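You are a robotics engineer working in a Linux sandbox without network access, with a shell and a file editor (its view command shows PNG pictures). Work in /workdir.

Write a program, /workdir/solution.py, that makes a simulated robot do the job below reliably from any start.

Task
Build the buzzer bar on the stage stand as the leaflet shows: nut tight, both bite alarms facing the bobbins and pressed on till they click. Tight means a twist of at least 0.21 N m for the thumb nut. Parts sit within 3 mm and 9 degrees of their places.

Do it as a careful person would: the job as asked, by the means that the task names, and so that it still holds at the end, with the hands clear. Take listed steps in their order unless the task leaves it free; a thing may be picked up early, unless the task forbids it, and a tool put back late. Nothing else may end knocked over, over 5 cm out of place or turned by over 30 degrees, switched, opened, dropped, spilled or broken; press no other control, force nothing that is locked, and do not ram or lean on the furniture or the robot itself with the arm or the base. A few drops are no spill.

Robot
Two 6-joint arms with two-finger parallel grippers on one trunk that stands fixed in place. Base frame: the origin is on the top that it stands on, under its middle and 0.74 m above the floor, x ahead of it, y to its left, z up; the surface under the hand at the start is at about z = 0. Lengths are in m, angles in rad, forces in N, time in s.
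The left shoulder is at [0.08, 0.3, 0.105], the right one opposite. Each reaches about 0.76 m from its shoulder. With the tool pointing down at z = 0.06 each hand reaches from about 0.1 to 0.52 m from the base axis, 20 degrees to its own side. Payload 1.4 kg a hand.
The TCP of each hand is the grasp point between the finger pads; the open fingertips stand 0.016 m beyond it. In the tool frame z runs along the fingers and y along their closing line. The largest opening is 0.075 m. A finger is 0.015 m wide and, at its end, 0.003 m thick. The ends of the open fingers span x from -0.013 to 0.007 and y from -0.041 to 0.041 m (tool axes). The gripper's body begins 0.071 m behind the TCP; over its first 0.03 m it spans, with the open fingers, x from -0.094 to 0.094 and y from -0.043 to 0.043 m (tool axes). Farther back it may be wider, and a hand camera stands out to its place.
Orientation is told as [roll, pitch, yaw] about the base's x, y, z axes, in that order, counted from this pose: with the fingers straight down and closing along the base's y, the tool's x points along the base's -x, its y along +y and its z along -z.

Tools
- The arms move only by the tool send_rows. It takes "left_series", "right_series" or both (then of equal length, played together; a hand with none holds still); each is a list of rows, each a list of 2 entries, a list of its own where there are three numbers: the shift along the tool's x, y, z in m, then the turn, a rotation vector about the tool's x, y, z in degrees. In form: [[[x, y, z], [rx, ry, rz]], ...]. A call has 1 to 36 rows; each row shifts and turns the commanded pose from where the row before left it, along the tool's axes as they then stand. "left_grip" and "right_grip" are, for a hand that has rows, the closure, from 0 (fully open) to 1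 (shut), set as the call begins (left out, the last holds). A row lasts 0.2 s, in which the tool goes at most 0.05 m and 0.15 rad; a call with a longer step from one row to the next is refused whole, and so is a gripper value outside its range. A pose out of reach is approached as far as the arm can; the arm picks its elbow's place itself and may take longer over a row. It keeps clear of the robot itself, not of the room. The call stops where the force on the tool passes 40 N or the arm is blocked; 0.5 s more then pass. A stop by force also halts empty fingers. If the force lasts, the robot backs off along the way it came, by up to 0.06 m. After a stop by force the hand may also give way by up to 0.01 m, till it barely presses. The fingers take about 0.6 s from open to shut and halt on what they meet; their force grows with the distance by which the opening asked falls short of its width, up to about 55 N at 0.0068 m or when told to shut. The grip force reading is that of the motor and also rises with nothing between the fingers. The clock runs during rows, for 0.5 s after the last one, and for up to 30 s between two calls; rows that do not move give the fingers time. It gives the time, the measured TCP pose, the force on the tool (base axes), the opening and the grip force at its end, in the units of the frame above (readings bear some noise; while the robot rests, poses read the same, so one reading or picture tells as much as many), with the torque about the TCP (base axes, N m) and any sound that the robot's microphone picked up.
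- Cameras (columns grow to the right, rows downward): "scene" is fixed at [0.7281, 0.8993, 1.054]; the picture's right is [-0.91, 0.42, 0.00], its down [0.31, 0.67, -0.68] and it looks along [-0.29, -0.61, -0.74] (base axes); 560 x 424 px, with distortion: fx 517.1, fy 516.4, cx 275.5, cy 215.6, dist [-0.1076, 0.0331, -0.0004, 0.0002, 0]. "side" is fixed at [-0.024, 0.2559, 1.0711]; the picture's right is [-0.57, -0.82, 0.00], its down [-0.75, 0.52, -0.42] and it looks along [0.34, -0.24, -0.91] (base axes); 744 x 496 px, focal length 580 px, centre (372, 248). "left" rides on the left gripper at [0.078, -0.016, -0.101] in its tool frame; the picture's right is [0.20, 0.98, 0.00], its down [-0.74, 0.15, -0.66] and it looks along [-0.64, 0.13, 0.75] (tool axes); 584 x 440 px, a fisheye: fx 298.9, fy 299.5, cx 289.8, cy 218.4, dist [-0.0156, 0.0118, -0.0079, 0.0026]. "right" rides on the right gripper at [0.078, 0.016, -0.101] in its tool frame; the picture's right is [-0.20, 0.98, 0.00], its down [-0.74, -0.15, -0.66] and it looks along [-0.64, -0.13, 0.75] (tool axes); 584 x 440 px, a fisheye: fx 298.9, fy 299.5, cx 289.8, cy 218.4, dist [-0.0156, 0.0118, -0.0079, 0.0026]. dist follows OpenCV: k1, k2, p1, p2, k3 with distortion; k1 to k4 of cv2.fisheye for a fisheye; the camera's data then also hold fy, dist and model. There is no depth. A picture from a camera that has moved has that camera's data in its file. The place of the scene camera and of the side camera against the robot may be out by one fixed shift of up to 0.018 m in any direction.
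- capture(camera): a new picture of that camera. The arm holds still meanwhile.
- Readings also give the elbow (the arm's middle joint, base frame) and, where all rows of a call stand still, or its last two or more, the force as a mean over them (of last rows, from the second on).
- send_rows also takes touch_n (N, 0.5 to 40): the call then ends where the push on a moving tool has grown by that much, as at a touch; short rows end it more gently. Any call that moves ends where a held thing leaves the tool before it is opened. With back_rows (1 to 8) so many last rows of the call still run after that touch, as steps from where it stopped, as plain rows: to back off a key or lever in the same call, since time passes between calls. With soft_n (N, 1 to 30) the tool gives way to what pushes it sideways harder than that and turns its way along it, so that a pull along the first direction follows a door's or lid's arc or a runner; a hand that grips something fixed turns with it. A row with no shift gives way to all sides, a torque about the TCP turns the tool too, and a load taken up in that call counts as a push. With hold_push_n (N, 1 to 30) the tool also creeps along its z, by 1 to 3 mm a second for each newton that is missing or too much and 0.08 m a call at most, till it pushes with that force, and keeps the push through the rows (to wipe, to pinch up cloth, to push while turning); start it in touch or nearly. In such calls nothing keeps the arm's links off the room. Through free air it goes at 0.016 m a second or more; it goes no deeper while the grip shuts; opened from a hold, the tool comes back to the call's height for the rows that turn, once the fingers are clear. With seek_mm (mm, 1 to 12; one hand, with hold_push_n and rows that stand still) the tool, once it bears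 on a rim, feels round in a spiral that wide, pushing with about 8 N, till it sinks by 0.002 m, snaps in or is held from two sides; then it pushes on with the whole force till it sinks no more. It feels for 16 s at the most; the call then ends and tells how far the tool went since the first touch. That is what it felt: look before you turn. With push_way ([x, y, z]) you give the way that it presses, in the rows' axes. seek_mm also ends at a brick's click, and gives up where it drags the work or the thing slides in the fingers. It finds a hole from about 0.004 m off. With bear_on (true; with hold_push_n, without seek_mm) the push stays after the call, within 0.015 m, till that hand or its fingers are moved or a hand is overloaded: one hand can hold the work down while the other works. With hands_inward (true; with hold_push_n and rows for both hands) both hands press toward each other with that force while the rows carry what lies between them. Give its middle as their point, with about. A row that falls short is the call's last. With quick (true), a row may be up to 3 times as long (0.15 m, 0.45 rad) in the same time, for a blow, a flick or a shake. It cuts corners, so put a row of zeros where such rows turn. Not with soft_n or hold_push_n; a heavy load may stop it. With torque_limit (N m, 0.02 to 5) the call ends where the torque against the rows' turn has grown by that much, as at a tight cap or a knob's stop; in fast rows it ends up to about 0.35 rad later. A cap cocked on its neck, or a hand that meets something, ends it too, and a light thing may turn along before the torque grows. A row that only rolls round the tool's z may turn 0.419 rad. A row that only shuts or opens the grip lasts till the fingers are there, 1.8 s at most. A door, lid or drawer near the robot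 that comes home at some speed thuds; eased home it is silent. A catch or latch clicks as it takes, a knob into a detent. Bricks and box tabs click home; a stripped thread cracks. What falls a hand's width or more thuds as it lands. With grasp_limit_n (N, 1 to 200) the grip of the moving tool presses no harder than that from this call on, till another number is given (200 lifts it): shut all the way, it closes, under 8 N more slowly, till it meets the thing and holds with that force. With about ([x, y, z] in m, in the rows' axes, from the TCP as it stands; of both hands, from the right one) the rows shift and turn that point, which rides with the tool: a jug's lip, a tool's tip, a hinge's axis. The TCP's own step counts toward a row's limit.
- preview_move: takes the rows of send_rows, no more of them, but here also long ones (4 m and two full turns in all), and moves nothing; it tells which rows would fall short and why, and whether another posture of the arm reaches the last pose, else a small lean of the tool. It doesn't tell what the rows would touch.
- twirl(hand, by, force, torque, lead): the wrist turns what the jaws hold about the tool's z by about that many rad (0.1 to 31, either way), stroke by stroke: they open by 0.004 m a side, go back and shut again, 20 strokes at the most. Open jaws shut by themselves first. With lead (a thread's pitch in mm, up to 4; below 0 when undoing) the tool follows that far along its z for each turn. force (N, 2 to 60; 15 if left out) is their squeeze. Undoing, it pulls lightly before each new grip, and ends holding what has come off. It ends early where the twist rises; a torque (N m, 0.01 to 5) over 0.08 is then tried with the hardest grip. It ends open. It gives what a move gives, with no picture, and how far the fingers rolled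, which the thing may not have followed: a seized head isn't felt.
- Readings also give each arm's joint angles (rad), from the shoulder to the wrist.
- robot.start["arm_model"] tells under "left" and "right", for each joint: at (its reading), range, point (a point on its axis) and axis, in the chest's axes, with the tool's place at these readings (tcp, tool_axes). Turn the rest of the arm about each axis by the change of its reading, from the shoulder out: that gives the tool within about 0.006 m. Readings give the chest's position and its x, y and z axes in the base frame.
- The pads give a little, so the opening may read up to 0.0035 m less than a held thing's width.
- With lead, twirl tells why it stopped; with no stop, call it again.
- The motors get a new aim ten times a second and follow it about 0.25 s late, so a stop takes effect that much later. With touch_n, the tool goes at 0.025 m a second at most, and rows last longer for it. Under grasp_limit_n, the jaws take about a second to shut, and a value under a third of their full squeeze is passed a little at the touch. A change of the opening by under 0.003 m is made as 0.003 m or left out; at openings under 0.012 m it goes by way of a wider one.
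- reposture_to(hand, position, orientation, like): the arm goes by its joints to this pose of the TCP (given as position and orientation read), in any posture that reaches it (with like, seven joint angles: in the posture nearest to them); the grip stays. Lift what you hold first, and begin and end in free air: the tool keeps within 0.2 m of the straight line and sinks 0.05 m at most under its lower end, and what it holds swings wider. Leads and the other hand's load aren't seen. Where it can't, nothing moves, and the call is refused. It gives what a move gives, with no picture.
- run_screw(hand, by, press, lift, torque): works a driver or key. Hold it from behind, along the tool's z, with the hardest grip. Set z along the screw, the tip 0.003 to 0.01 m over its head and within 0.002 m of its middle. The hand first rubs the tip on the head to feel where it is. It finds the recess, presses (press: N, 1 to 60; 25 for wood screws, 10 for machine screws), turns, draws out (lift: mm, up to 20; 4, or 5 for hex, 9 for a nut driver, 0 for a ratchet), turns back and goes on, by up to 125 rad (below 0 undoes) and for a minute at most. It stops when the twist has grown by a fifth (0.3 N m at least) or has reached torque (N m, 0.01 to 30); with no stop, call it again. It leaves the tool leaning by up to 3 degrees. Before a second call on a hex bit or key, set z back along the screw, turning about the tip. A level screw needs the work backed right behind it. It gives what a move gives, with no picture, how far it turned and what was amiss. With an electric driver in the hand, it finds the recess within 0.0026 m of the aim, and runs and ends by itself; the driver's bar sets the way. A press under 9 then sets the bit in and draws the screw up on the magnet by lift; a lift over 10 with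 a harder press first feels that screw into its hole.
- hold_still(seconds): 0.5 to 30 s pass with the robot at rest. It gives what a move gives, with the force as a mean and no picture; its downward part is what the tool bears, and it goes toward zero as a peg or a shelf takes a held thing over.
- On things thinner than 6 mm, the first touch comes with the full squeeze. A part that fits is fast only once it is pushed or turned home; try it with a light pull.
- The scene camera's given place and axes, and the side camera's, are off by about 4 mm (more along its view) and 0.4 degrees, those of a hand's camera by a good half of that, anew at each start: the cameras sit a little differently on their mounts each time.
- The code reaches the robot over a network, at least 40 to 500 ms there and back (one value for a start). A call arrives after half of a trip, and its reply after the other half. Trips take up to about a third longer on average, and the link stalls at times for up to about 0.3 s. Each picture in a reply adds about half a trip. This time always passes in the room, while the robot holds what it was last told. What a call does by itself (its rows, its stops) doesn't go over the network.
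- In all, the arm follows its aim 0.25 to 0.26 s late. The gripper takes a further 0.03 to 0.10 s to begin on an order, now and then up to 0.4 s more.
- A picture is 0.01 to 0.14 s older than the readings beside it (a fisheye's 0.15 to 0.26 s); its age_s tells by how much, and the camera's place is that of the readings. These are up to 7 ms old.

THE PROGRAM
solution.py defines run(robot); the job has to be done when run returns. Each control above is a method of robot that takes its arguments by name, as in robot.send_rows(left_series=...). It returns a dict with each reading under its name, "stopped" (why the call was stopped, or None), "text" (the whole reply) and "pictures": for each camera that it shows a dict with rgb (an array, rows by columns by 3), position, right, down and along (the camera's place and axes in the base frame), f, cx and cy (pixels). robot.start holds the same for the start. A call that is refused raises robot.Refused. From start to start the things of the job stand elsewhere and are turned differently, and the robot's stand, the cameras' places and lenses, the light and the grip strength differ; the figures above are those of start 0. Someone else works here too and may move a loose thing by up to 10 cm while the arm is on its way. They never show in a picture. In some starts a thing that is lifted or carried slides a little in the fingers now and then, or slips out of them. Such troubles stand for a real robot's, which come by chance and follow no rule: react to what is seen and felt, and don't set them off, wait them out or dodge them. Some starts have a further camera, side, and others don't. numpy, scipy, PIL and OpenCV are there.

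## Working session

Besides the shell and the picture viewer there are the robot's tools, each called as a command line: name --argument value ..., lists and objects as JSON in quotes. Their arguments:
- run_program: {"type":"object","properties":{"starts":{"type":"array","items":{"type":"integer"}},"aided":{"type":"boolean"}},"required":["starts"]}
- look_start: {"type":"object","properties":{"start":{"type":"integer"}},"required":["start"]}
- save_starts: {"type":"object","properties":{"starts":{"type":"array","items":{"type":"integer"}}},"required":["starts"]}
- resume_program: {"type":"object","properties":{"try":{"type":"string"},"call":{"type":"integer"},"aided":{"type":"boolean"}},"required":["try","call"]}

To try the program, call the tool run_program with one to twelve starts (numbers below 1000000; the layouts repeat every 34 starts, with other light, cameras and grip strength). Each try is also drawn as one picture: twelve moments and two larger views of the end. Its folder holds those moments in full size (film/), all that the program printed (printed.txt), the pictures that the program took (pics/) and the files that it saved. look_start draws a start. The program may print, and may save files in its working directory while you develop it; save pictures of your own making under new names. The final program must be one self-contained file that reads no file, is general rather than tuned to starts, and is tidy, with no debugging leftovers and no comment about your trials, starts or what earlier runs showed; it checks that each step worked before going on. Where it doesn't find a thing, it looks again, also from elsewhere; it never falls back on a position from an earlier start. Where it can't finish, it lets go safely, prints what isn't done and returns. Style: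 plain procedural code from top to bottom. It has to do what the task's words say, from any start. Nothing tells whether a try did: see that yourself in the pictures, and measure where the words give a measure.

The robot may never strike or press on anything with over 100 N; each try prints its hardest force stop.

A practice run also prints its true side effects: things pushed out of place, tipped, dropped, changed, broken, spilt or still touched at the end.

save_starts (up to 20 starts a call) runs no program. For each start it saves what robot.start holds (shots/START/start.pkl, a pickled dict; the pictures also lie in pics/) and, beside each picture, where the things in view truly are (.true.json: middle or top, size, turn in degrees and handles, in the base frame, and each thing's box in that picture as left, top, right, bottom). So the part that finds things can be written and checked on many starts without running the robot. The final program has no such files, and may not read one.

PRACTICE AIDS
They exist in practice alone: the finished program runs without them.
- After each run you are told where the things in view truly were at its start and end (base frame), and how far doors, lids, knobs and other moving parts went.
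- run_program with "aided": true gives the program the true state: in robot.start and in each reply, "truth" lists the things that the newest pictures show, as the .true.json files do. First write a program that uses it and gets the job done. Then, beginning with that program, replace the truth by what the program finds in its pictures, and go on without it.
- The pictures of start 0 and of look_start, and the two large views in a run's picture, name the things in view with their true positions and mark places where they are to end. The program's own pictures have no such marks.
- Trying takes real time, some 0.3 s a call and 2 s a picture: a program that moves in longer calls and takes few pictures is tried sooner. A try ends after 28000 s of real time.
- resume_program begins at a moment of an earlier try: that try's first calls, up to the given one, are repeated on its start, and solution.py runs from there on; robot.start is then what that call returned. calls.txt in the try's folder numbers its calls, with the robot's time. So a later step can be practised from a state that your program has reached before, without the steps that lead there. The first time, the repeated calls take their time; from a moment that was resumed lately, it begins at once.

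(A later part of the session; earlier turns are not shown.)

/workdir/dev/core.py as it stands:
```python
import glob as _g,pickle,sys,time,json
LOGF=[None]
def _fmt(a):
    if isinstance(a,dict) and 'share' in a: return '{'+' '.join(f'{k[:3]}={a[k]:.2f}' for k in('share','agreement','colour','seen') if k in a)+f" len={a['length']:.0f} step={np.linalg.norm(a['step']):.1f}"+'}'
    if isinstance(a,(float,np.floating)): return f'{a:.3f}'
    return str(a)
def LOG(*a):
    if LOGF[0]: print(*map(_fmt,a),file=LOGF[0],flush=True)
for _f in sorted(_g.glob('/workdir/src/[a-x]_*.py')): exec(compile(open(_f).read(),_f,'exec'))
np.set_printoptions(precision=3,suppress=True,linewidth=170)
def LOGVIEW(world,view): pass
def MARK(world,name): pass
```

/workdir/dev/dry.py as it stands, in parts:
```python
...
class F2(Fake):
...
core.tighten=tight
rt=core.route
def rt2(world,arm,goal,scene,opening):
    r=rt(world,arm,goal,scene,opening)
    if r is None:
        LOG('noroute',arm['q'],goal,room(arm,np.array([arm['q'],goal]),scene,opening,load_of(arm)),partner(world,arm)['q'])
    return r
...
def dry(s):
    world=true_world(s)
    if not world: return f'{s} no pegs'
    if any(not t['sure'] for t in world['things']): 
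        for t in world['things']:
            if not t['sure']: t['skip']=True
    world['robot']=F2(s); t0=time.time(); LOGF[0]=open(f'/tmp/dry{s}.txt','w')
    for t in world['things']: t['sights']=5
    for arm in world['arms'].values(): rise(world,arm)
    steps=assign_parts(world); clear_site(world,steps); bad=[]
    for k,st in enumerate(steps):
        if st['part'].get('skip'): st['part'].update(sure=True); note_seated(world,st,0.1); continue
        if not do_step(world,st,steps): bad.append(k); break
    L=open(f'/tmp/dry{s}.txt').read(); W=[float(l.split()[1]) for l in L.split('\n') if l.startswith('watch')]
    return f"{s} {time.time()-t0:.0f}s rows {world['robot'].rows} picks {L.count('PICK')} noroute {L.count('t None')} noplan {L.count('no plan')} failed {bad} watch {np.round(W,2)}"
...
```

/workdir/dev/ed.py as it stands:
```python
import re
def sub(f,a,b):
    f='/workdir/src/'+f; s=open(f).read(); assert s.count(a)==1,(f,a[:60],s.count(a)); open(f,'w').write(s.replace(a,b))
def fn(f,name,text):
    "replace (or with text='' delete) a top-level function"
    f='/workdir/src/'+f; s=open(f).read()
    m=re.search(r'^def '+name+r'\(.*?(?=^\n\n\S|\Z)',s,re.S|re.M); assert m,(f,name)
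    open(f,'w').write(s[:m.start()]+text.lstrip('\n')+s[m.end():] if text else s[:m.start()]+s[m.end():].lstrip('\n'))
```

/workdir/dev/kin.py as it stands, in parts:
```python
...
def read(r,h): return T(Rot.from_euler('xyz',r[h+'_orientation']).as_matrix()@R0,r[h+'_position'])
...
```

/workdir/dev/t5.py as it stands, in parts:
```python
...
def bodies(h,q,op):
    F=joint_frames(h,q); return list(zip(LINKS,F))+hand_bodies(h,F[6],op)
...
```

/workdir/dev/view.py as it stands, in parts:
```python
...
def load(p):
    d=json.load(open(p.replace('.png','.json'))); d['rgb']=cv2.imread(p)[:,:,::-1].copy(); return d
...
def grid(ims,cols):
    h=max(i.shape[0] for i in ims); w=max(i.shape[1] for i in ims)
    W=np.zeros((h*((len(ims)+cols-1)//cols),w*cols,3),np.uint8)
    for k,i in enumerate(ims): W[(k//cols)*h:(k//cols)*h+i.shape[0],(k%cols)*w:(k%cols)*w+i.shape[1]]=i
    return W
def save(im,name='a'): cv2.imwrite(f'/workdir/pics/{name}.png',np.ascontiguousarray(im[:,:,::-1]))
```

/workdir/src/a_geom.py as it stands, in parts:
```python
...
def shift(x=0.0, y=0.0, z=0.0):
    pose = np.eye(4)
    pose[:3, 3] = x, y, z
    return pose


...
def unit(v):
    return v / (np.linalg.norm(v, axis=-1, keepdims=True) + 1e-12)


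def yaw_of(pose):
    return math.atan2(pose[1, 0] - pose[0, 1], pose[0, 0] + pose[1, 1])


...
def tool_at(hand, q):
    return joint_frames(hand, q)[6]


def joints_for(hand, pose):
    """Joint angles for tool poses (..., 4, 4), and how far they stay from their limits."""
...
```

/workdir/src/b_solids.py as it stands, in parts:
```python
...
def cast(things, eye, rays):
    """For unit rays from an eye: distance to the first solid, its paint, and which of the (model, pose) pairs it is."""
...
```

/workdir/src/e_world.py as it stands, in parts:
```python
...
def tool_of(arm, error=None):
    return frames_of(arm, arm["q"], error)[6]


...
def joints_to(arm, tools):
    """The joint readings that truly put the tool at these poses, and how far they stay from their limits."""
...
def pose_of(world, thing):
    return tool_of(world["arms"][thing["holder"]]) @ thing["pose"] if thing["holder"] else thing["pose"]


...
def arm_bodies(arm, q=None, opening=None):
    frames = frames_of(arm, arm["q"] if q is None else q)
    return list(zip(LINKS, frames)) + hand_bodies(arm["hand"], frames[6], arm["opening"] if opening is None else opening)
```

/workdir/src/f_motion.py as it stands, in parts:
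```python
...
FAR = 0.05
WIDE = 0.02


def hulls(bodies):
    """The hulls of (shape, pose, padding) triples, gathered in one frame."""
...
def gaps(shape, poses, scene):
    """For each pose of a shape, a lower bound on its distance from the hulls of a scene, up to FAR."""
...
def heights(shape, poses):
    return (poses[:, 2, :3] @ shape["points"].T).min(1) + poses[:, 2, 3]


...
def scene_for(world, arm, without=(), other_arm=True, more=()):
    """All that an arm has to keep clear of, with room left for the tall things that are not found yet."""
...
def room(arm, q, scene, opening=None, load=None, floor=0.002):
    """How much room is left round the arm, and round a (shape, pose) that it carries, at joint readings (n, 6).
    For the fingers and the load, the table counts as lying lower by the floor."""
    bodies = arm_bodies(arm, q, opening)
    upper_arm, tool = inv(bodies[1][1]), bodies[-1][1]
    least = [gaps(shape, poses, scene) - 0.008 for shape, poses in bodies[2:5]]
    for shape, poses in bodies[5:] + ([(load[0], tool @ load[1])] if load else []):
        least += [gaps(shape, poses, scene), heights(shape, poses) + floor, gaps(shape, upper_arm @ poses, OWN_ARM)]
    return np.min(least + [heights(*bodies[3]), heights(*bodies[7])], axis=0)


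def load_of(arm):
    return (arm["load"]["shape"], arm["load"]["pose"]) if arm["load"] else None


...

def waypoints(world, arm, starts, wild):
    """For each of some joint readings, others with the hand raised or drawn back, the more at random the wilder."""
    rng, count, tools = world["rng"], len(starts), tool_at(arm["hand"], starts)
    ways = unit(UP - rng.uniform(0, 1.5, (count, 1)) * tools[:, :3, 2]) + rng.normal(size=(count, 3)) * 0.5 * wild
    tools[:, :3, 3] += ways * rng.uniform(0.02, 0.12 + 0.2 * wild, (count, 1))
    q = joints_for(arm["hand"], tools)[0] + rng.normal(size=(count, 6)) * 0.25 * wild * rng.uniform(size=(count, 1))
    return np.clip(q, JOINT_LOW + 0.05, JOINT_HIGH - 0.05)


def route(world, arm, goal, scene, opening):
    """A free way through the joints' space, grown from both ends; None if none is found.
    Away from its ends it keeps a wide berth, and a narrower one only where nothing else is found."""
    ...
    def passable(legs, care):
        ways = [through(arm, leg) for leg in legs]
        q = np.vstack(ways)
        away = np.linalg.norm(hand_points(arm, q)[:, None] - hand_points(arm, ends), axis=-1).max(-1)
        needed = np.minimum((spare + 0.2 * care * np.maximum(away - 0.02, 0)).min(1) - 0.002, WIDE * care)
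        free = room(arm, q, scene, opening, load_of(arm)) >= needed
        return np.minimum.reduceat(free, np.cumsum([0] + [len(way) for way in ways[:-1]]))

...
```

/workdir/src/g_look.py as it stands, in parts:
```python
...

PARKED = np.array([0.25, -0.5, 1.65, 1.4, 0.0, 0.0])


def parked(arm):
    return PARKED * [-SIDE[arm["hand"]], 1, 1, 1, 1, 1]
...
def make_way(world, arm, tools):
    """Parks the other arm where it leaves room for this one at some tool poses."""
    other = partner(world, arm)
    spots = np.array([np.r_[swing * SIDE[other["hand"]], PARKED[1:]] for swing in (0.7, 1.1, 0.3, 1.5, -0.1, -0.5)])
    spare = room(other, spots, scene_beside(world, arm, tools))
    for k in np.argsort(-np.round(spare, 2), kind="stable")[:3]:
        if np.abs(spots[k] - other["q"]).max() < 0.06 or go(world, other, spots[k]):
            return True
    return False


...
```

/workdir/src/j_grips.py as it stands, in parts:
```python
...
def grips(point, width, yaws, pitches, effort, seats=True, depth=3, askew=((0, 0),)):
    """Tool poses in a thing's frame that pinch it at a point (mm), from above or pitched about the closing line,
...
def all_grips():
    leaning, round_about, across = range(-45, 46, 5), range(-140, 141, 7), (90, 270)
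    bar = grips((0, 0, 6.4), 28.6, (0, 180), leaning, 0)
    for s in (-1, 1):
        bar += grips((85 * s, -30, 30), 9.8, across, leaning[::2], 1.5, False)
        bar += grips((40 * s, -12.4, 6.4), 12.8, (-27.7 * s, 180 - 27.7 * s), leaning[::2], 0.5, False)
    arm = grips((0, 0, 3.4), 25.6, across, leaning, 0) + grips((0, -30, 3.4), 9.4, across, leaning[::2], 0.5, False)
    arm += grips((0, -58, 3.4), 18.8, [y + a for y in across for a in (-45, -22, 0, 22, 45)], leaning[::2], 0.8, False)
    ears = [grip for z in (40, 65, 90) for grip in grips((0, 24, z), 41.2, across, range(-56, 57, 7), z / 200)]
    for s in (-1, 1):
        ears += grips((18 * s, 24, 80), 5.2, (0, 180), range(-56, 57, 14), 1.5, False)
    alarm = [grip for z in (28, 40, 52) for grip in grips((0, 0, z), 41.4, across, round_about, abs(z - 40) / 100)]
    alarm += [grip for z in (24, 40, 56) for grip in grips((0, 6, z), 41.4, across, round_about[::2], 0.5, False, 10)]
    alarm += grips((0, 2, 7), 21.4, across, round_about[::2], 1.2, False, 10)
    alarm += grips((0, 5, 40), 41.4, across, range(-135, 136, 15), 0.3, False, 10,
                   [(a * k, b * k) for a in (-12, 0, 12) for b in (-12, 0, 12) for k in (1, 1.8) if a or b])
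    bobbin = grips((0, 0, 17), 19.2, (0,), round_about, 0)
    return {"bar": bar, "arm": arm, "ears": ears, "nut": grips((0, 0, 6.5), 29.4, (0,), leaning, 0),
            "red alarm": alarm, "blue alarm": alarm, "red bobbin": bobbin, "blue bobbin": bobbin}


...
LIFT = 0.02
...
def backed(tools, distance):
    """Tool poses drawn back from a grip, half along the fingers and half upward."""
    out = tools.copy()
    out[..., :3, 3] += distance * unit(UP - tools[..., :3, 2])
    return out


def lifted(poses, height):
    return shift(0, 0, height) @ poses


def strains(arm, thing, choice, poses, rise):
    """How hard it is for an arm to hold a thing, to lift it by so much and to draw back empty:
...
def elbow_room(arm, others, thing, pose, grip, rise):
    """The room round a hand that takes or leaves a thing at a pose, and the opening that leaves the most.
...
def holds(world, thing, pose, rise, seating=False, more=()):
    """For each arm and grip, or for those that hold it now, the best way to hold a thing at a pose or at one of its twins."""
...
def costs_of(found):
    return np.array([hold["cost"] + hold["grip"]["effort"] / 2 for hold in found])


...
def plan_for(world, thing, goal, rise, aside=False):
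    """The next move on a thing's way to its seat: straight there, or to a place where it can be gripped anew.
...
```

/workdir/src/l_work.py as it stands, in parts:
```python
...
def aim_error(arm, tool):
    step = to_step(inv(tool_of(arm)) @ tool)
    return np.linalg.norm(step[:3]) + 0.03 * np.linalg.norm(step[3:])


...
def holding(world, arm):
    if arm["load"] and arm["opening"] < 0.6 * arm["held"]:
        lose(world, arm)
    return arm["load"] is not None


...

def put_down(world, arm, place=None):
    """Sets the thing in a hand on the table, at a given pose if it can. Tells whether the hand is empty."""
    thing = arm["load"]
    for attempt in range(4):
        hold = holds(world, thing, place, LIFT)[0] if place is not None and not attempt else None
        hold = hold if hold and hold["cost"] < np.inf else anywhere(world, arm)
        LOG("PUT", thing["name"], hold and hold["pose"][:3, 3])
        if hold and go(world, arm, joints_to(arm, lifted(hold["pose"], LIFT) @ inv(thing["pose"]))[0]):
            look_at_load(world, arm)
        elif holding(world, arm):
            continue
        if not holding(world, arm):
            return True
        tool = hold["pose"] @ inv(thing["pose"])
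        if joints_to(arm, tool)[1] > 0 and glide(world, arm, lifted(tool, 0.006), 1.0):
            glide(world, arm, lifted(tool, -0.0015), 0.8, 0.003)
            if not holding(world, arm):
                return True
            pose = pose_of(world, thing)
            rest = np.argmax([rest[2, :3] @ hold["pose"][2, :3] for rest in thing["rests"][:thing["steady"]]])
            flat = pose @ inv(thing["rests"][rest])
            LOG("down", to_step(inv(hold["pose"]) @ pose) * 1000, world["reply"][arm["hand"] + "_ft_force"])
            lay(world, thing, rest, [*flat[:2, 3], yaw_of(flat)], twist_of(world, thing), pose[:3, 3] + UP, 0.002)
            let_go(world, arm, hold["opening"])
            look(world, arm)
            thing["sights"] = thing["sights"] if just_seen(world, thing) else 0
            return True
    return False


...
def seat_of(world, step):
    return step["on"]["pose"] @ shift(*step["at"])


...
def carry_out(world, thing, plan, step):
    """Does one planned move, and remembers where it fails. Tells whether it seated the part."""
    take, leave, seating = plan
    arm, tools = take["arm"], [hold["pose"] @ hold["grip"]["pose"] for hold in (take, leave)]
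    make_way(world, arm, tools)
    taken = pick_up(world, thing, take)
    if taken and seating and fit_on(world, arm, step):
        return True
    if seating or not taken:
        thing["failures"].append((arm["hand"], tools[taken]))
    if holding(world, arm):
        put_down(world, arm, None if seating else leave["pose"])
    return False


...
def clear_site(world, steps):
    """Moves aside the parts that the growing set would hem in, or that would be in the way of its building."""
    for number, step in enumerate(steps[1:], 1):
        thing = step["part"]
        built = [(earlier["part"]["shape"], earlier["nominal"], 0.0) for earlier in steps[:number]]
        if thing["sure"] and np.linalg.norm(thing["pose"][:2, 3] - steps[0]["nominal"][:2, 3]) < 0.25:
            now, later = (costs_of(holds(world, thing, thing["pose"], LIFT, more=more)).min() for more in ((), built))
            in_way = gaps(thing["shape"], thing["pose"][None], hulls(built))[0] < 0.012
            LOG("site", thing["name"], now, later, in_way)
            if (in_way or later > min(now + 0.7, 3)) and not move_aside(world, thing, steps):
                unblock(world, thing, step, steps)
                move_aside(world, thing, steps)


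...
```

```bash
cd /workdir; python3 - <<'EOF'
import sys; sys.path.insert(0,'dev')
from ed import *
sub('g_look.py','PARKED = np.array([0.25, -0.5, 1.65, 1.4, 0.0, 0.0])\n\n\n','')
sub('f_motion.py','WIDE = 0.02\n','WIDE = 0.02\nPARKED = np.array([0.25, -0.5, 1.65, 1.4, 0.0, 0.0])\n')
fn('f_motion.py','waypoints','''
def waypoints(world, arm, starts, wild):
    """For each of some joint readings, others with the hand raised, drawn back or tucked in, the more at random the wilder."""
    rng, count, tools = world["rng"], len(starts), tool_at(arm["hand"], starts)
    ways = unit(UP - rng.uniform(0, 1.5, (count, 1)) * tools[:, :3, 2]) + rng.normal(size=(count, 3)) * 0.5 * wild
    tools[:, :3, 3] += ways * rng.uniform(0.02, 0.12 + 0.2 * wild, (count, 1))
    q = joints_for(arm["hand"], tools)[0]
    q[::2, 1:] += (PARKED + [0, -0.1, -0.2, 0, 0, 0] - q[::2])[:, 1:] * rng.uniform(0.3, 1, (count // 2, 1)) * (wild > 0)
    q += rng.normal(size=(count, 6)) * [0.5, 0.2, 0.2, 0.2, 0.3, 0.5] * wild * rng.uniform(size=(count, 1))
    return np.clip(q, JOINT_LOW + 0.05, JOINT_HIGH - 0.05)
''')
sub('g_look.py','''    for k in np.argsort(-np.round(spare, 2), kind="stable")[:3]:''','''    for k in np.argsort(0.002 * np.abs(spots[:, 0] - other["q"][0]) - np.minimum(spare, 0.04))[:4]:''')
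EOF
cd dev; OMP_NUM_THREADS=1 timeout 570 python3 dry.py 2 3 5 6 7 8 9 10 2>&1 | cut -c1-90| tail -20; grep -h '^noroute' /tmp/dry{2,3,5,6,7,8,9,10}.txt | cut -c1-170 | head -20
```

```text
2 62s rows 1781 picks 16 noroute 0 noplan 0 failed [] watch [0.42 0.41 0.33 0.31 0.24 0.35
3 48s rows 1295 picks 13 noroute 4 noplan 0 failed [7] watch [0.46 0.18 0.54 0.4  0.18 0.3
5 15s rows 455 picks 4 noroute 0 noplan 2 failed [2] watch [0.39 0.15]
6 47s rows 1463 picks 13 noroute 0 noplan 0 failed [] watch [0.42 0.21 0.36 0.39 0.28 0.27
7 53s rows 1459 picks 14 noroute 0 noplan 0 failed [] watch [0.19 0.34 0.29 0.29 0.33 0.28
LIMIT left [-2.151 -0.332  1.241 -2.78   0.12  -3.032]
LIMIT left [ 2.107 -0.307  1.108 -2.696 -0.263 -2.93 ]
LIMIT left [ 2.079 -0.244  1.096 -2.705 -0.302 -2.875]
8 92s rows 1720 picks 18 noroute 1 noplan 0 failed [] watch [0.49 0.25 0.42 0.24 0.29 0.23
9 51s rows 1092 picks 12 noroute 5 noplan 0 failed [7] watch [0.34 0.2  0.39 0.22 0.56 0.3
10 15s rows 298 picks 3 noroute 4 noplan 0 failed [2] watch [0.5  0.16]
noroute [-1.382  0.17   2.116  0.757 -0.408  1.814] [-1.024 -0.003  2.204  0.935 -0.192  1.595] [0.014 0.022] [ 0.499 -0.5    1.65   1.399 -0.001 -0.001]
noroute [-1.382  0.17   2.116  0.757 -0.408  1.814] [-1.199 -0.031  2.232  0.96  -0.191  1.468] [0.014 0.022] [ 0.499 -0.5    1.65   1.399 -0.001 -0.001]
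noroute [-1.382  0.17   2.116  0.757 -0.408  1.814] [-1.374 -0.377  2.5    0.976 -0.187  1.791] [0.014 0.014] [ 0.499 -0.5    1.65   1.399 -0.001 -0.001]
noroute [-1.382  0.17   2.116  0.757 -0.408  1.814] [-0.989 -0.179  2.364  0.884 -0.178  1.966] [0.014 0.022] [ 0.499 -0.5    1.65   1.399 -0.001 -0.001]
noroute [-1.093  0.053  1.492  1.364 -0.073 -0.299] [ 0.125  0.18   1.949  1.217 -0.654 -1.899] [0.01  0.011] [ 0.499 -0.5    1.65   1.4   -0.001 -0.   ]
noroute [ 0.414  0.752  0.661  1.34  -0.649  1.501] [ 1.273 -0.209  2.291  1.032  0.366 -1.647] [0.042 0.01 ] [-0.5  -0.5   1.65  1.4  -0.   -0.  ]
noroute [-1.386  0.099  2.103  0.928 -0.175  1.635] [ 0.083 -0.072  2.275  1.032  0.149 -1.007] [0.01  0.022] [ 0.5   -0.499  1.649  1.401  0.001  0.   ]
noroute [-1.386  0.099  2.103  0.928 -0.175  1.635] [-0.738 -0.203  2.384  0.939 -0.174  1.695] [0.01  0.022] [ 0.5   -0.499  1.649  1.401  0.001  0.   ]
noroute [-1.386  0.099  2.103  0.928 -0.175  1.635] [-1.375  0.183  2.007  1.122 -0.043  0.246] [0.01  0.011] [ 0.5   -0.499  1.649  1.401  0.001  0.   ]
noroute [-1.386  0.099  2.103  0.928 -0.175  1.635] [-0.989 -0.139  2.332  0.969 -0.174  1.451] [0.01  0.022] [ 0.5   -0.499  1.649  1.401  0.001  0.   ]
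noroute [-0.155  0.235  2.051  0.203  0.473  0.538] [-1.164  0.175  2.152  0.04   0.143  0.145] [0.009 0.022] [ 0.501 -0.499  1.65   1.401  0.001  0.001]
noroute [-0.155  0.235  2.051  0.203  0.473  0.538] [-0.203  0.666  1.434  0.276  0.191  0.195] [0.009 0.014] [ 0.501 -0.499  1.65   1.401  0.001  0.001]
noroute [-0.155  0.235  2.051  0.203  0.473  0.538] [-0.165  0.692  1.388  0.308  0.243  0.251] [0.009 0.022] [ 0.501 -0.499  1.65   1.401  0.001  0.001]
noroute [-0.155  0.235  2.051  0.203  0.473  0.538] [-0.139  0.705  1.355  0.378  0.383  0.415] [0.009 0.019] [ 0.501 -0.499  1.65   1.401  0.001  0.001]
```

```bash
cd /workdir; python3 - <<'EOF'
import sys; sys.path.insert(0,'dev')
from ed import *
sub('f_motion.py','''    return np.min(least + [heights(*bodies[3]), heights(*bodies[7])], axis=0)''','''    outward = (inv(bodies[0][1]) @ bodies[4][1])[:, 0, 3]
    return np.min(least + [heights(*bodies[3]), heights(*bodies[7]), outward - 0.05], axis=0)''')
s=open('dev/dry.py').read()
s=s.replace("        LOG('noroute'","        world.setdefault('stuck',[]).append(0); len(world['stuck'])==1 and dump(world,'route',(arm['hand'],goal,opening))\n        LOG('noroute'")
s=s.replace("rt=core.route","def dump(world,tag,more=None): pickle.dump((dict(world,robot=None,things=[{k:v for k,v in t.items() if not isinstance(k,tuple)} for t in world['things']]) if 0 else world,more),open(f'/tmp/{tag}{world[\"n\"]}.pkl','wb'))\nrt=core.route")
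s=s.replace("world['robot']=F2(s);","world['robot']=F2(s); world['n']=s;").replace("bad.append(k); break","bad.append(k); dump(world,'fail',(steps,k)); break")
open('dev/dry.py','w').write(s)
EOF
cat > dev/draw.py <<'EOF'
from core import *
import view as V
COL=[(150,110,70),(30,30,30),(90,90,90),(170,170,190),(220,30,30),(30,60,220),(200,160,40),(150,220,40),(210,170,110),(240,240,240),(110,110,130)]
def render(bodies,eye,at,n=420,fov=0.55):
    eye=np.array(eye,float); z=unit(np.array(at)-eye); x=unit(np.cross(z,UP+[0.001,0,0])); y=np.cross(z,x)
    g=np.linspace(-fov,fov,n); a,b=np.meshgrid(g,g); rays=unit(z+a.reshape(-1,1)*x+b.reshape(-1,1)*y)
    d,p,w=cast(bodies,eye,rays); im=np.array(COL,float)[p].reshape(n,n,3); D=np.minimum(d,-eye[2]/np.minimum(rays[:,2],-1e-3)).reshape(n,n)
    e=np.abs(cv2.Laplacian(D,cv2.CV_64F))>0.0004; im[e]=im[e]*0.5+60*(im[e].sum(1)[:,None]<150)
    return im.astype(np.uint8)
def bodies_of(w,q={}):
    return [(t['shape'],pose_of(w,t)) for t in w['things'] if t['pose'] is not None]+[(FIXTURES,np.eye(4))]+[b for h,a in w['arms'].items() for b in arm_bodies(a,q.get(h))]
EOF
cd dev; OMP_NUM_THREADS=1 timeout 570 python3 dry.py 3 5 9 10 2>&1 | cut -c1-90| tail -20; python3 - <<'EOF'
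from dry import *
from draw import *
import os
ims=[]
for f in ('fail3','fail5','fail9','fail10'):
    if not os.path.exists(f'/tmp/{f}.pkl'): continue
    w,(steps,k)=pickle.load(open(f'/tmp/{f}.pkl','rb')); p=pose_of(w,steps[k]['part'])[:3,3]; print(f,p,steps[k]['part']['holder'])
    ims.append((render(bodies_of(w),[0.29,0.05,0.9],[0.3,0.05,0],400),render(bodies_of(w),p+[0.15,0.3,0.3],p,400)))
V.save(V.grid([a for a,b in ims]+[b for a,b in ims],len(ims)))
EOF
```

```text
3 66s rows 1742 picks 18 noroute 1 noplan 0 failed [] watch [0.46 0.18 0.39 0.35 0.22 0.19
5 16s rows 490 picks 4 noroute 0 noplan 2 failed [2] watch [0.44 0.18]
9 49s rows 1114 picks 12 noroute 5 noplan 0 failed [7] watch [0.34 0.2  0.34 0.22 0.77 0.3
10 50s rows 1448 picks 16 noroute 2 noplan 0 failed [] watch [0.5  0.16 0.33 0.38 0.27 0.2
fail5 [0.188 0.283 0.   ] None
fail9 [0.145 0.029 0.032] left
```

View /workdir/pics/a.png

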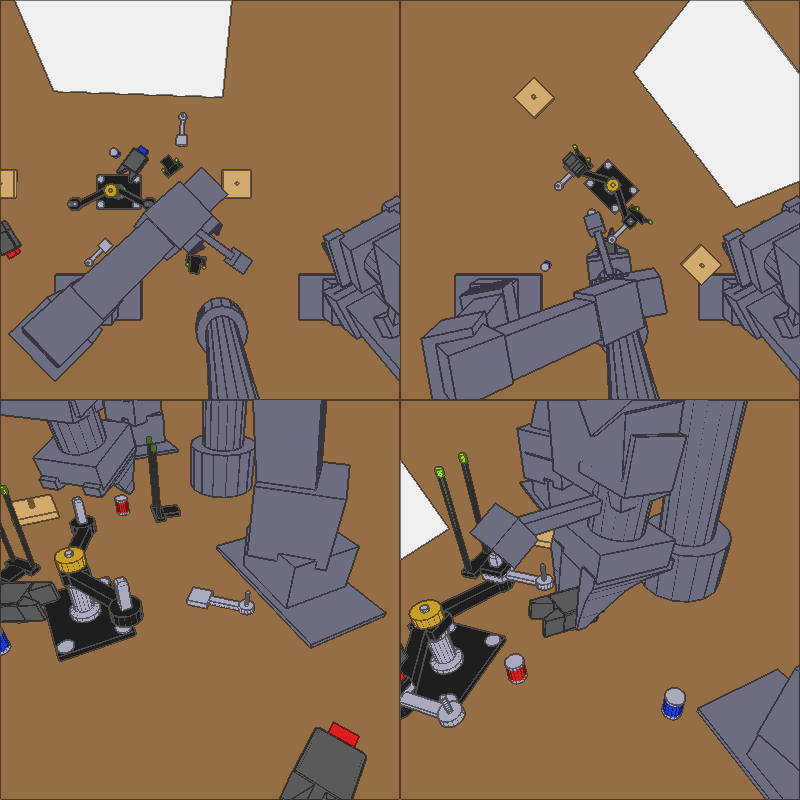

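```bash
cd /workdir/dev; python3 - <<'EOF'
from dry import *
w,(steps,k)=pickle.load(open('/tmp/fail5.pkl','rb')); th=steps[k]['part']
for h,arm in w['arms'].items():
    c=strains(arm,th,GRIPS['arm'],th['pose'][None],LIFT)[0,0]; print(h,np.isfinite(c).sum())
    others=scene_for(w,arm,[th],other_arm=False)
    print([(int(i),round(float(c[i]),2),round(float(elbow_room(arm,others,th,th['pose'],GRIPS['arm'][i],LIFT)[0]),3)) for i in np.argsort(c)[:12] if np.isfinite(c[i])])
t=holds(w,th,th['pose'],LIFT); print(np.sort(costs_of(t))[:5])
print(plan_for(w,th,seat_of(w,steps[k]),0.044) is None)
w,(h,goal,opening)=pickle.load(open('/tmp/route9.pkl','rb')); arm=w['arms'][h]; print(h,arm['q'],goal,arm['load'] is not None)
w,(steps,k)=pickle.load(open('/tmp/fail9.pkl','rb')); arm=w['arms']['left']; sc=scene_for(w,arm); T=tool_of(arm); print(T)
for d in ([0,0,1],[0,1,1],[0,1,0.2],[1,1,1]):
    q,m=joints_to(arm,np.array([shift(*unit(np.array(d,float))*s)@T for s in np.arange(0,0.2,0.015)])); print(d,(room(arm,q,sc,None,load_of(arm))*1000).round(),m.round(2))
EOF
```

```text
left 51
[(8, 0.08, 0.0), (9, 0.09, 0.0), (7, 0.09, 0.0), (42, 0.09, 0.0), (6, 0.1, 0.0), (102, 0.1, 0.0), (41, 0.11, 0.0), (101, 0.11, 0.0), (91, 0.11, 0.0), (92, 0.11, 0.0), (5, 0.11, 0.0), (81, 0.12, 0.0)]
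right 2
[(117, 0.06, 0.0), (127, 0.14, 0.0)]
[inf inf inf inf inf]
True
right [ 0.411  0.897  0.643  1.276 -0.815  1.645] [ 1.273 -0.209  2.291  1.032  0.366 -1.647] False
[[ 0.977  0.121  0.173  0.183]
 [ 0.119 -0.993  0.022  0.034]
 [ 0.174 -0.001 -0.985  0.041]
 [ 0.     0.     0.     1.   ]]
[0, 0, 1] [ 10.   5.  -9. -12.  -6.  -0.   9.  24.  24.  24.  24.  24.  24.  24.] [ 0.42  0.42  0.42  0.42  0.36  0.3   0.24  0.19  0.13  0.07  0.   -0.06 -0.12 -0.19]
[0, 1, 1] [10.  6.  0.  9. 17. 23. 23. 22. 22. 32. 42. 42. 42. 42.] [ 0.42  0.42  0.41  0.4   0.39  0.38  0.34  0.29  0.23  0.18  0.13  0.08  0.02 -0.03]
[0, 1, 0.2] [ 10.   7.   5.  15.  20.  20.  23.  22.  18.   7.  -7. -19. -30. -40.] [0.42 0.41 0.4  0.39 0.37 0.36 0.34 0.32 0.29 0.26 0.21 0.14 0.07 0.01]
[1, 1, 1] [ 10.  -2. -12.  -8.   1.  10.  19.  29.  24.  20.  19.  20.  20.  20.] [ 0.42  0.39  0.35  0.31  0.26  0.22  0.17  0.12  0.07  0.02 -0.03 -0.08 -0.13 -0.19]
```

```bash
cd /workdir/dev; python3 - <<'EOF'
from dry import *
from draw import *
w,(steps,k)=pickle.load(open('/tmp/fail5.pkl','rb')); th=steps[k]['part']; print(th['pose'][:3,3],yaw_of(th['pose'])/DEG)
ims=[]
for h,i in (('left',8),('left',42),('left',102),('right',117)):
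    arm=w['arms'][h]; g=GRIPS['arm'][i]; tool=th['pose']@g['pose']; scene=scene_for(w,arm,[th],other_arm=False)
    for T in (tool,lifted(tool,0.005),backed(tool,0.04)):
        q=joints_to(arm,T[None])[0]; b=arm_bodies(arm,q,g['width']+0.009); ua=inv(b[1][1])
        print(h,i,q[0].round(2),'links',np.array([gaps(s,p,scene)[0]-0.008 for s,p in b[2:5]]),'hand',np.array([[gaps(s,p,scene)[0],heights(s,p)[0],gaps(s,ua@p,OWN_ARM)[0]] for s,p in b[5:]]).T.ravel())
    ims.append(render(bodies_of(w,{h:joints_to(arm,tool)[0]}),th['pose'][:3,3]+[0.05,0.4,0.2],th['pose'][:3,3]+[0,0,0.08],400))
V.save(V.grid(ims,4))
EOF
```

```text
[0.188 0.283 0.   ] -134.0
left 8 [-0.33 -0.24  2.49  0.97 -0.04  0.44] links [0.042 0.027 0.042] hand [ 0.024  0.012  0.014  0.001  0.001  0.071  0.008  0.021 -0.034]
left 8 [-0.33 -0.25  2.48  0.99 -0.04  0.44] links [0.042 0.032 0.042] hand [ 0.024  0.012  0.014  0.006  0.006  0.076  0.007  0.021 -0.034]
left 8 [-0.33 -0.29  2.36  1.15 -0.04  0.43] links [0.042 0.042 0.042] hand [ 0.03   0.015  0.023  0.041  0.041  0.111  0.008  0.021 -0.014]
left 42 [-0.25 -0.36  2.57  1.   -0.04  0.52] links [0.042 0.03  0.042] hand [ 0.03   0.04   0.028  0.001  0.001  0.071 -0.017 -0.001 -0.03 ]
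left 42 [-0.25 -0.37  2.56  1.03 -0.04  0.52] links [0.042 0.032 0.042] hand [ 0.03   0.04   0.028  0.006  0.006  0.076 -0.016  0.    -0.028]
left 42 [-0.25 -0.41  2.44  1.19 -0.04  0.51] links [0.042 0.042 0.042] hand [ 0.036  0.038  0.034  0.041  0.041  0.111 -0.018 -0.006 -0.013]
left 102 [ 0.17 -0.39  2.59  1.03 -0.01  0.15] links [0.042 0.026 0.042] hand [ 0.023  0.019  0.031  0.001  0.001  0.071 -0.02  -0.014 -0.058]
left 102 [ 0.17 -0.4   2.57  1.05 -0.01  0.15] links [0.042 0.031 0.042] hand [ 0.023  0.019  0.031  0.006  0.006  0.076 -0.02  -0.013 -0.055]
left 102 [ 0.16 -0.44  2.45  1.21 -0.01  0.15] links [0.042 0.042 0.042] hand [ 0.03   0.03   0.036  0.041  0.041  0.111 -0.023 -0.021 -0.037]
right 117 [ 1.41  0.94  1.04  0.39 -0.13 -0.13] links [0.026 0.042 0.042] hand [ 0.044  0.002 -0.005  0.003  0.003  0.017  0.05   0.05   0.05 ]
right 117 [ 1.41  0.93  1.02  0.41 -0.13 -0.13] links [0.026 0.042 0.042] hand [ 0.044  0.002 -0.003  0.008  0.008  0.022  0.05   0.05   0.05 ]
right 117 [ 1.4   0.84  1.07  0.46 -0.13 -0.13] links [0.027 0.042 0.042] hand [0.044 0.01  0.029 0.04  0.04  0.054 0.05  0.05  0.05 ]
```

View /workdir/pics/a.png

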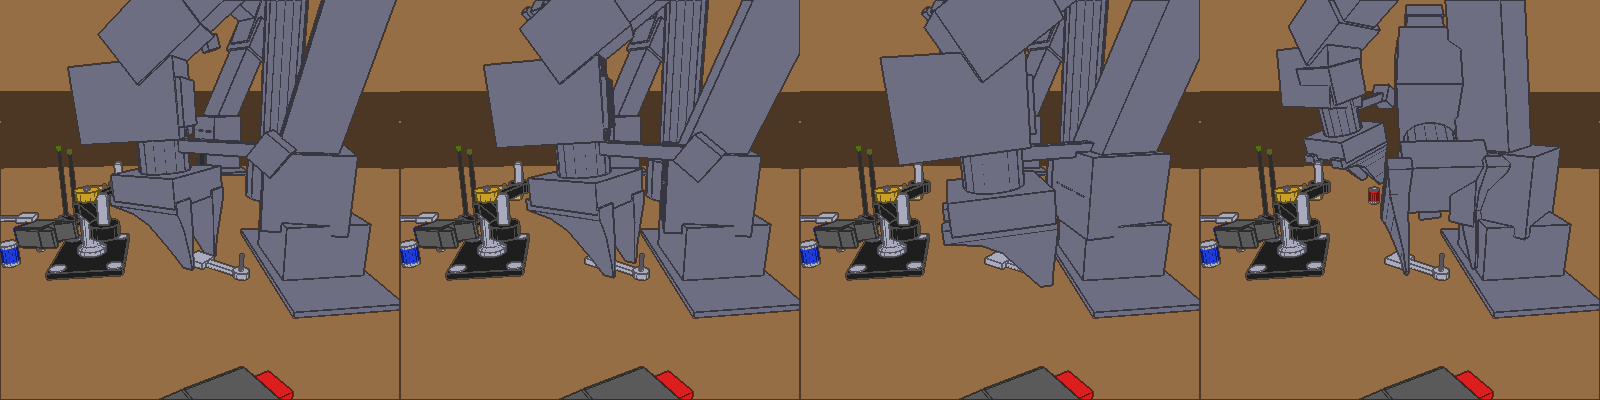

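```bash
cd /workdir; python3 - <<'EOF'
import sys; sys.path.insert(0,'dev')
from ed import *
sub('j_grips.py','''    ears = [grip for z''','''    arm += [grip for x in (-13, 13) for grip in grips((x, 0, 3.4), 25.6, (0, 180), leaning[::2], 2.0, False)]
    ears = [grip for z''')
sub('f_motion.py','''        needed = np.minimum((spare + 0.2 * care * np.maximum(away - 0.02, 0)).min(1) - 0.002, WIDE * care)
        free = room(arm, q, scene, opening, load_of(arm)) >= needed
''','''        needed = np.minimum((spare + 0.2 * np.maximum(away - 0.02, 0)).min(1) - 0.002, WIDE)
        free = room(arm, q, scene, opening, load_of(arm)) >= np.minimum(needed, care * needed)
''')
sub('l_work.py','in_way = gaps(thing["shape"], thing["pose"][None], hulls(built))[0] < 0.012','in_way = gaps(thing["shape"], np.array([lifted(thing["pose"], up) for up in (0, 0.03, 0.06, 0.09)]), hulls(built)).min() < 0.012')
sub('l_work.py','''def put_down(world, arm, place=None):
    """Sets the thing in a hand on the table, at a given pose if it can. Tells whether the hand is empty."""
    thing = arm["load"]
    for attempt in range(4):
        hold = holds(world, thing, place, LIFT)[0] if place is not None and not attempt else None
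''','''def put_down(world, arm, places=()):
    """Sets the thing in a hand on the table, at one of some poses if it can. Tells whether the hand is empty."""
    thing = arm["load"]
    for place in [*places, None, None, None]:
        hold = None if place is None else holds(world, thing, place, LIFT)[0]
''')
sub('l_work.py','''    if seating or not taken:
        thing["failures"].append((arm["hand"], tools[taken]))
    if holding(world, arm):
        put_down(world, arm, None if seating else leave["pose"])
    return False
''','''    stuck = not taken or aim_error(arm, lifted(tools[0], LIFT)) < 0.015
    if seating or not taken:
        thing["failures"].append((arm["hand"], tools[0 if stuck else 1]))
    if holding(world, arm):
        put_down(world, arm, [leave["pose"]] * (not seating) + [take["pose"]] * stuck)
    return False
''')
EOF
cd dev; (OMP_NUM_THREADS=1 python3 dry.py $(seq 0 33) > /tmp/dry_all.txt 2>&1 &) ; sleep 570; cut -c1-75 /tmp/dry_all.txt
```

```text
multiprocessing.pool.RemoteTraceback: 
"""
Traceback (most recent call last):
  File "/workdir/dev/dry.py", line 47, in dry
    if not do_step(world,st,steps): bad.append(k); dump(world,'fail',(steps
           ~~~~~~~^^^^^^^^^^^^^^^^
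  File "/workdir/src/l_work.py", line 443, in do_step
    elif carry_out(world, thing, plan, step):
         ~~~~~~~~~^^^^^^^^^^^^^^^^^^^^^^^^^^
  File "/workdir/src/l_work.py", line 371, in carry_out
    put_down(world, arm, [leave["pose"]] * (not seating) + [take["pose"]] *
                                                           ~~~~~~~~~~~~~~~^
TypeError: can't multiply sequence by non-int of type 'numpy.bool'
"""

The above exception was the direct cause of the following exception:

Traceback (most recent call last):
  File "/workdir/dev/dry.py", line 52, in <module>
    for r in Pool(2).imap(dry,map(int,sys.argv[1:])): print(r,flush=True)
             ~~~~~~~~~~~~^^^^^^^^^^^^^^^^^^^^^^^^^^^
TypeError: can't multiply sequence by non-int of type 'numpy.bool'
```

```bash
cd /workdir; python3 - <<'EOF'
import sys; sys.path.insert(0,'dev')
from ed import *
sub('l_work.py','[take["pose"]] * stuck','[take["pose"]] * bool(stuck)')
EOF
cd dev; OMP_NUM_THREADS=1 timeout 300 python3 dry.py 0 5 2>&1 | cut -c1-100;  sed -i 's/Pool(2)/Pool(int(__import__("os").environ.get("NP",2)))/' dry.py; (NP=1 OMP_NUM_THREADS=1 nohup nice -n 19 python3 dry.py $(seq 1 33) > /tmp/dry_all.txt 2>&1 &)
```

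```text
0 52s rows 1575 picks 14 noroute 0 noplan 0 failed [] watch [0.62 0.2  0.34 0.36 0.6  0.14 0.34 0.24
5 52s rows 1816 picks 17 noroute 0 noplan 0 failed [] watch [0.36 0.16 0.36 0.36 0.18 0.17 0.22 0.44
```

run_program --starts '[0,2,18,5]' --aided true

```text
start 0: the program ran to its end; ended at 1118 s after 536 calls; force stops 0; side effects: none; picture: runs/015_start0/film.png
truly, at the start (base frame, m): buzzer bar middle [0.167, 0.053, 0.022], turned 3.0 degrees; bobbin arm middle [0.501, 0.375, 0.014], turned 7.0 degrees; snag ears middle [0.338, 0.198, 0.06], turned 47.0 degrees; red bobbin middle [0.495, 0.116, 0.014], turned -162.0 degrees; bobbin arm middle [0.193, -0.104, 0.014], turned -167.0 degrees; snag ears middle [0.269, -0.192, 0.06], turned 121.0 degrees; blue bobbin middle [0.435, 0.01, 0.014], turned 64.0 degrees; thumb nut middle [0.36, -0.207, 0.006], turned -91.0 degrees; red bite alarm middle [0.204, 0.213, 0.016], turned -63.0 degrees; blue bite alarm middle [0.447, -0.116, 0.016], turned -9.0 degrees; peg block middle [0.39, -0.29, 0.012], turned -90.0 degrees; peg block middle [0.39, 0.29, 0.012], turned -90.0 degrees; leaflet middle [0.695, -0.126, 0.133], turned -88.0 degrees
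truly, at the end (base frame, m): buzzer bar middle [0.355, 0.0, 0.084], turned -90.0 degrees; bobbin arm middle [0.313, 0.085, 0.09], turned -91.0 degrees; snag ears middle [0.348, 0.084, 0.145], turned -91.0 degrees; red bobbin middle [0.282, 0.085, 0.096], turned -130.0 degrees; bobbin arm middle [0.313, -0.085, 0.09], turned -90.0 degrees; snag ears middle [0.349, -0.086, 0.145], turned -90.0 degrees; blue bobbin middle [0.283, -0.085, 0.096], turned -17.0 degrees; thumb nut middle [0.37, 0.0, 0.082], turned -133.0 degrees; red bite alarm middle [0.338, 0.085, 0.136], turned -91.0 degrees; blue bite alarm middle [0.338, -0.085, 0.136], turned -90.0 degrees; peg block middle [0.39, -0.29, 0.012], turned -90.0 degrees; peg block middle [0.39, 0.29, 0.012], turned -90.0 degrees; leaflet middle [0.695, -0.126, 0.133], turned -88.0 degrees

start 2: the program ran to its end; ended at 112 s after 50 calls; force stops 0; side effects: none; picture: runs/015_start2/film.png
truly, at the start (base frame, m): buzzer bar middle [0.232, 0.079, 0.022], turned -79.0 degrees; bobbin arm middle [0.604, 0.492, 0.014], turned 4.0 degrees; snag ears middle [0.446, 0.186, 0.06], turned 152.0 degrees; red bobbin middle [0.186, 0.344, 0.014], turned -126.0 degrees; bobbin arm middle [0.516, 0.104, 0.014], turned -16.0 degrees; snag ears middle [0.123, 0.202, 0.06], turned 143.0 degrees; blue bobbin middle [0.083, 0.049, 0.014], turned -87.0 degrees; thumb nut middle [0.263, -0.109, 0.006], turned 25.0 degrees; red bite alarm middle [0.317, 0.329, 0.016], turned 55.0 degrees; blue bite alarm middle [0.225, -0.117, 0.016], turned 35.0 degrees; peg block middle [0.552, 0.354, 0.012], turned -135.0 degrees; peg block middle [0.141, -0.057, 0.012], turned -135.0 degrees; leaflet middle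 [0.553, -0.088, 0.133], turned -138.0 degrees
truly, at the end (base frame, m): buzzer bar middle [0.232, 0.079, 0.022], turned -79.0 degrees; bobbin arm middle [0.604, 0.492, 0.014], turned 4.0 degrees; snag ears middle [0.446, 0.186, 0.06], turned 152.0 degrees; red bobbin middle [0.186, 0.344, 0.014], turned -126.0 degrees; bobbin arm middle [0.516, 0.104, 0.014], turned -16.0 degrees; snag ears middle [0.123, 0.202, 0.06], turned 143.0 degrees; blue bobbin middle [0.083, 0.049, 0.014], turned -87.0 degrees; thumb nut middle [0.263, -0.109, 0.006], turned 25.0 degrees; red bite alarm middle [0.317, 0.329, 0.016], turned 55.0 degrees; blue bite alarm middle [0.225, -0.117, 0.016], turned 35.0 degrees; peg block middle [0.141, -0.057, 0.012], turned -135.0 degrees; leaflet middle [0.553, -0.088, 0.133], turned -138.0 degrees
failed 0

start 18: the program ran to its end; ended at 973 s after 498 calls; force stops 0; side effects: none; picture: runs/015_start18/film.png
truly, at the start (base frame, m): buzzer bar middle [0.328, 0.115, 0.022], turned 67.0 degrees; bobbin arm middle [0.483, 0.037, 0.014], turned 76.0 degrees; snag ears middle [0.47, 0.215, 0.06], turned 78.0 degrees; red bobbin middle [0.447, -0.044, 0.014], turned -106.0 degrees; bobbin arm middle [0.413, -0.169, 0.014], turned 19.0 degrees; snag ears middle [0.478, -0.259, 0.06], turned -152.0 degrees; blue bobbin middle [0.338, -0.147, 0.014], turned -104.0 degrees; thumb nut middle [0.388, -0.07, 0.006], turned -141.0 degrees; red bite alarm middle [0.182, 0.036, 0.016], turned -42.0 degrees; blue bite alarm middle [0.521, -0.07, 0.016], turned -35.0 degrees; peg block middle [0.39, 0.29, 0.012], turned -90.0 degrees; peg block middle [0.39, -0.29, 0.012], turned -90.0 degrees; leaflet middle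 [0.722, -0.088, 0.133], turned -90.0 degrees
truly, at the end (base frame, m): buzzer bar middle [0.355, 0.0, 0.084], turned -91.0 degrees; bobbin arm middle [0.314, 0.086, 0.09], turned -90.0 degrees; snag ears middle [0.351, 0.086, 0.144], turned -91.0 degrees; red bobbin middle [0.424, -0.028, 0.01], turned 171.0 degrees; bobbin arm middle [0.312, -0.084, 0.09], turned -90.0 degrees; snag ears middle [0.353, -0.085, 0.144], turned -91.0 degrees; blue bobbin middle [0.338, -0.147, 0.014], turned -104.0 degrees; thumb nut middle [0.37, 0.0, 0.082], turned -91.0 degrees; red bite alarm middle [0.339, 0.085, 0.136], turned -89.0 degrees; blue bite alarm middle [0.454, -0.054, 0.021], turned 74.0 degrees; peg block middle [0.39, -0.29, 0.012], turned -90.0 degrees; leaflet middle [0.722, -0.088, 0.133], turned -90.0 degrees; peg block middle [0.39, 0.29, 0.012], turned -90.0 degrees
failed 7

start 5: the program ran to its end; ended at 500 s after 197 calls; force stops 0; side effects: none; picture: runs/015_start5/film.png
truly, at the start (base frame, m): buzzer bar middle [0.197, 0.106, 0.022], turned -63.0 degrees; bobbin arm middle [0.168, 0.302, 0.014], turned -134.0 degrees; snag ears middle [0.253, 0.383, 0.06], turned -166.0 degrees; red bobbin middle [0.177, 0.469, 0.014], turned -34.0 degrees; bobbin arm middle [0.475, 0.094, 0.014], turned 87.0 degrees; snag ears middle [0.386, 0.124, 0.06], turned 128.0 degrees; blue bobbin middle [0.415, 0.258, 0.014], turned 128.0 degrees; thumb nut middle [0.448, 0.39, 0.006], turned 74.0 degrees; red bite alarm middle [0.202, 0.522, 0.016], turned 118.0 degrees; blue bite alarm middle [0.389, 0.21, 0.016], turned -124.0 degrees; leaflet middle [0.659, 0.2, 0.133], turned -92.0 degrees; peg block middle [0.34, 0.54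, 0.012], turned -90.0 degrees; peg block middle [0.34, -0.04, 0.012], turned -90.0 degrees
truly, at the end (base frame, m): buzzer bar middle [0.305, 0.25, 0.084], turned -90.0 degrees; bobbin arm middle [0.168, 0.302, 0.014], turned -134.0 degrees; snag ears middle [0.253, 0.383, 0.06], turned -166.0 degrees; red bobbin middle [0.177, 0.469, 0.014], turned -34.0 degrees; bobbin arm middle [0.475, 0.094, 0.014], turned 87.0 degrees; snag ears middle [0.386, 0.124, 0.06], turned 128.0 degrees; blue bobbin middle [0.415, 0.258, 0.014], turned 128.0 degrees; thumb nut middle [0.32, 0.25, 0.082], turned 46.0 degrees; red bite alarm middle [0.202, 0.522, 0.016], turned 118.0 degrees; blue bite alarm middle [0.389, 0.21, 0.016], turned -124.0 degrees; peg block middle [0.34, 0.54, 0.012], turned -90.0 degrees; peg block middle [0.34, -0.04, 0.012], turned -90.0 degrees
failed 2
```

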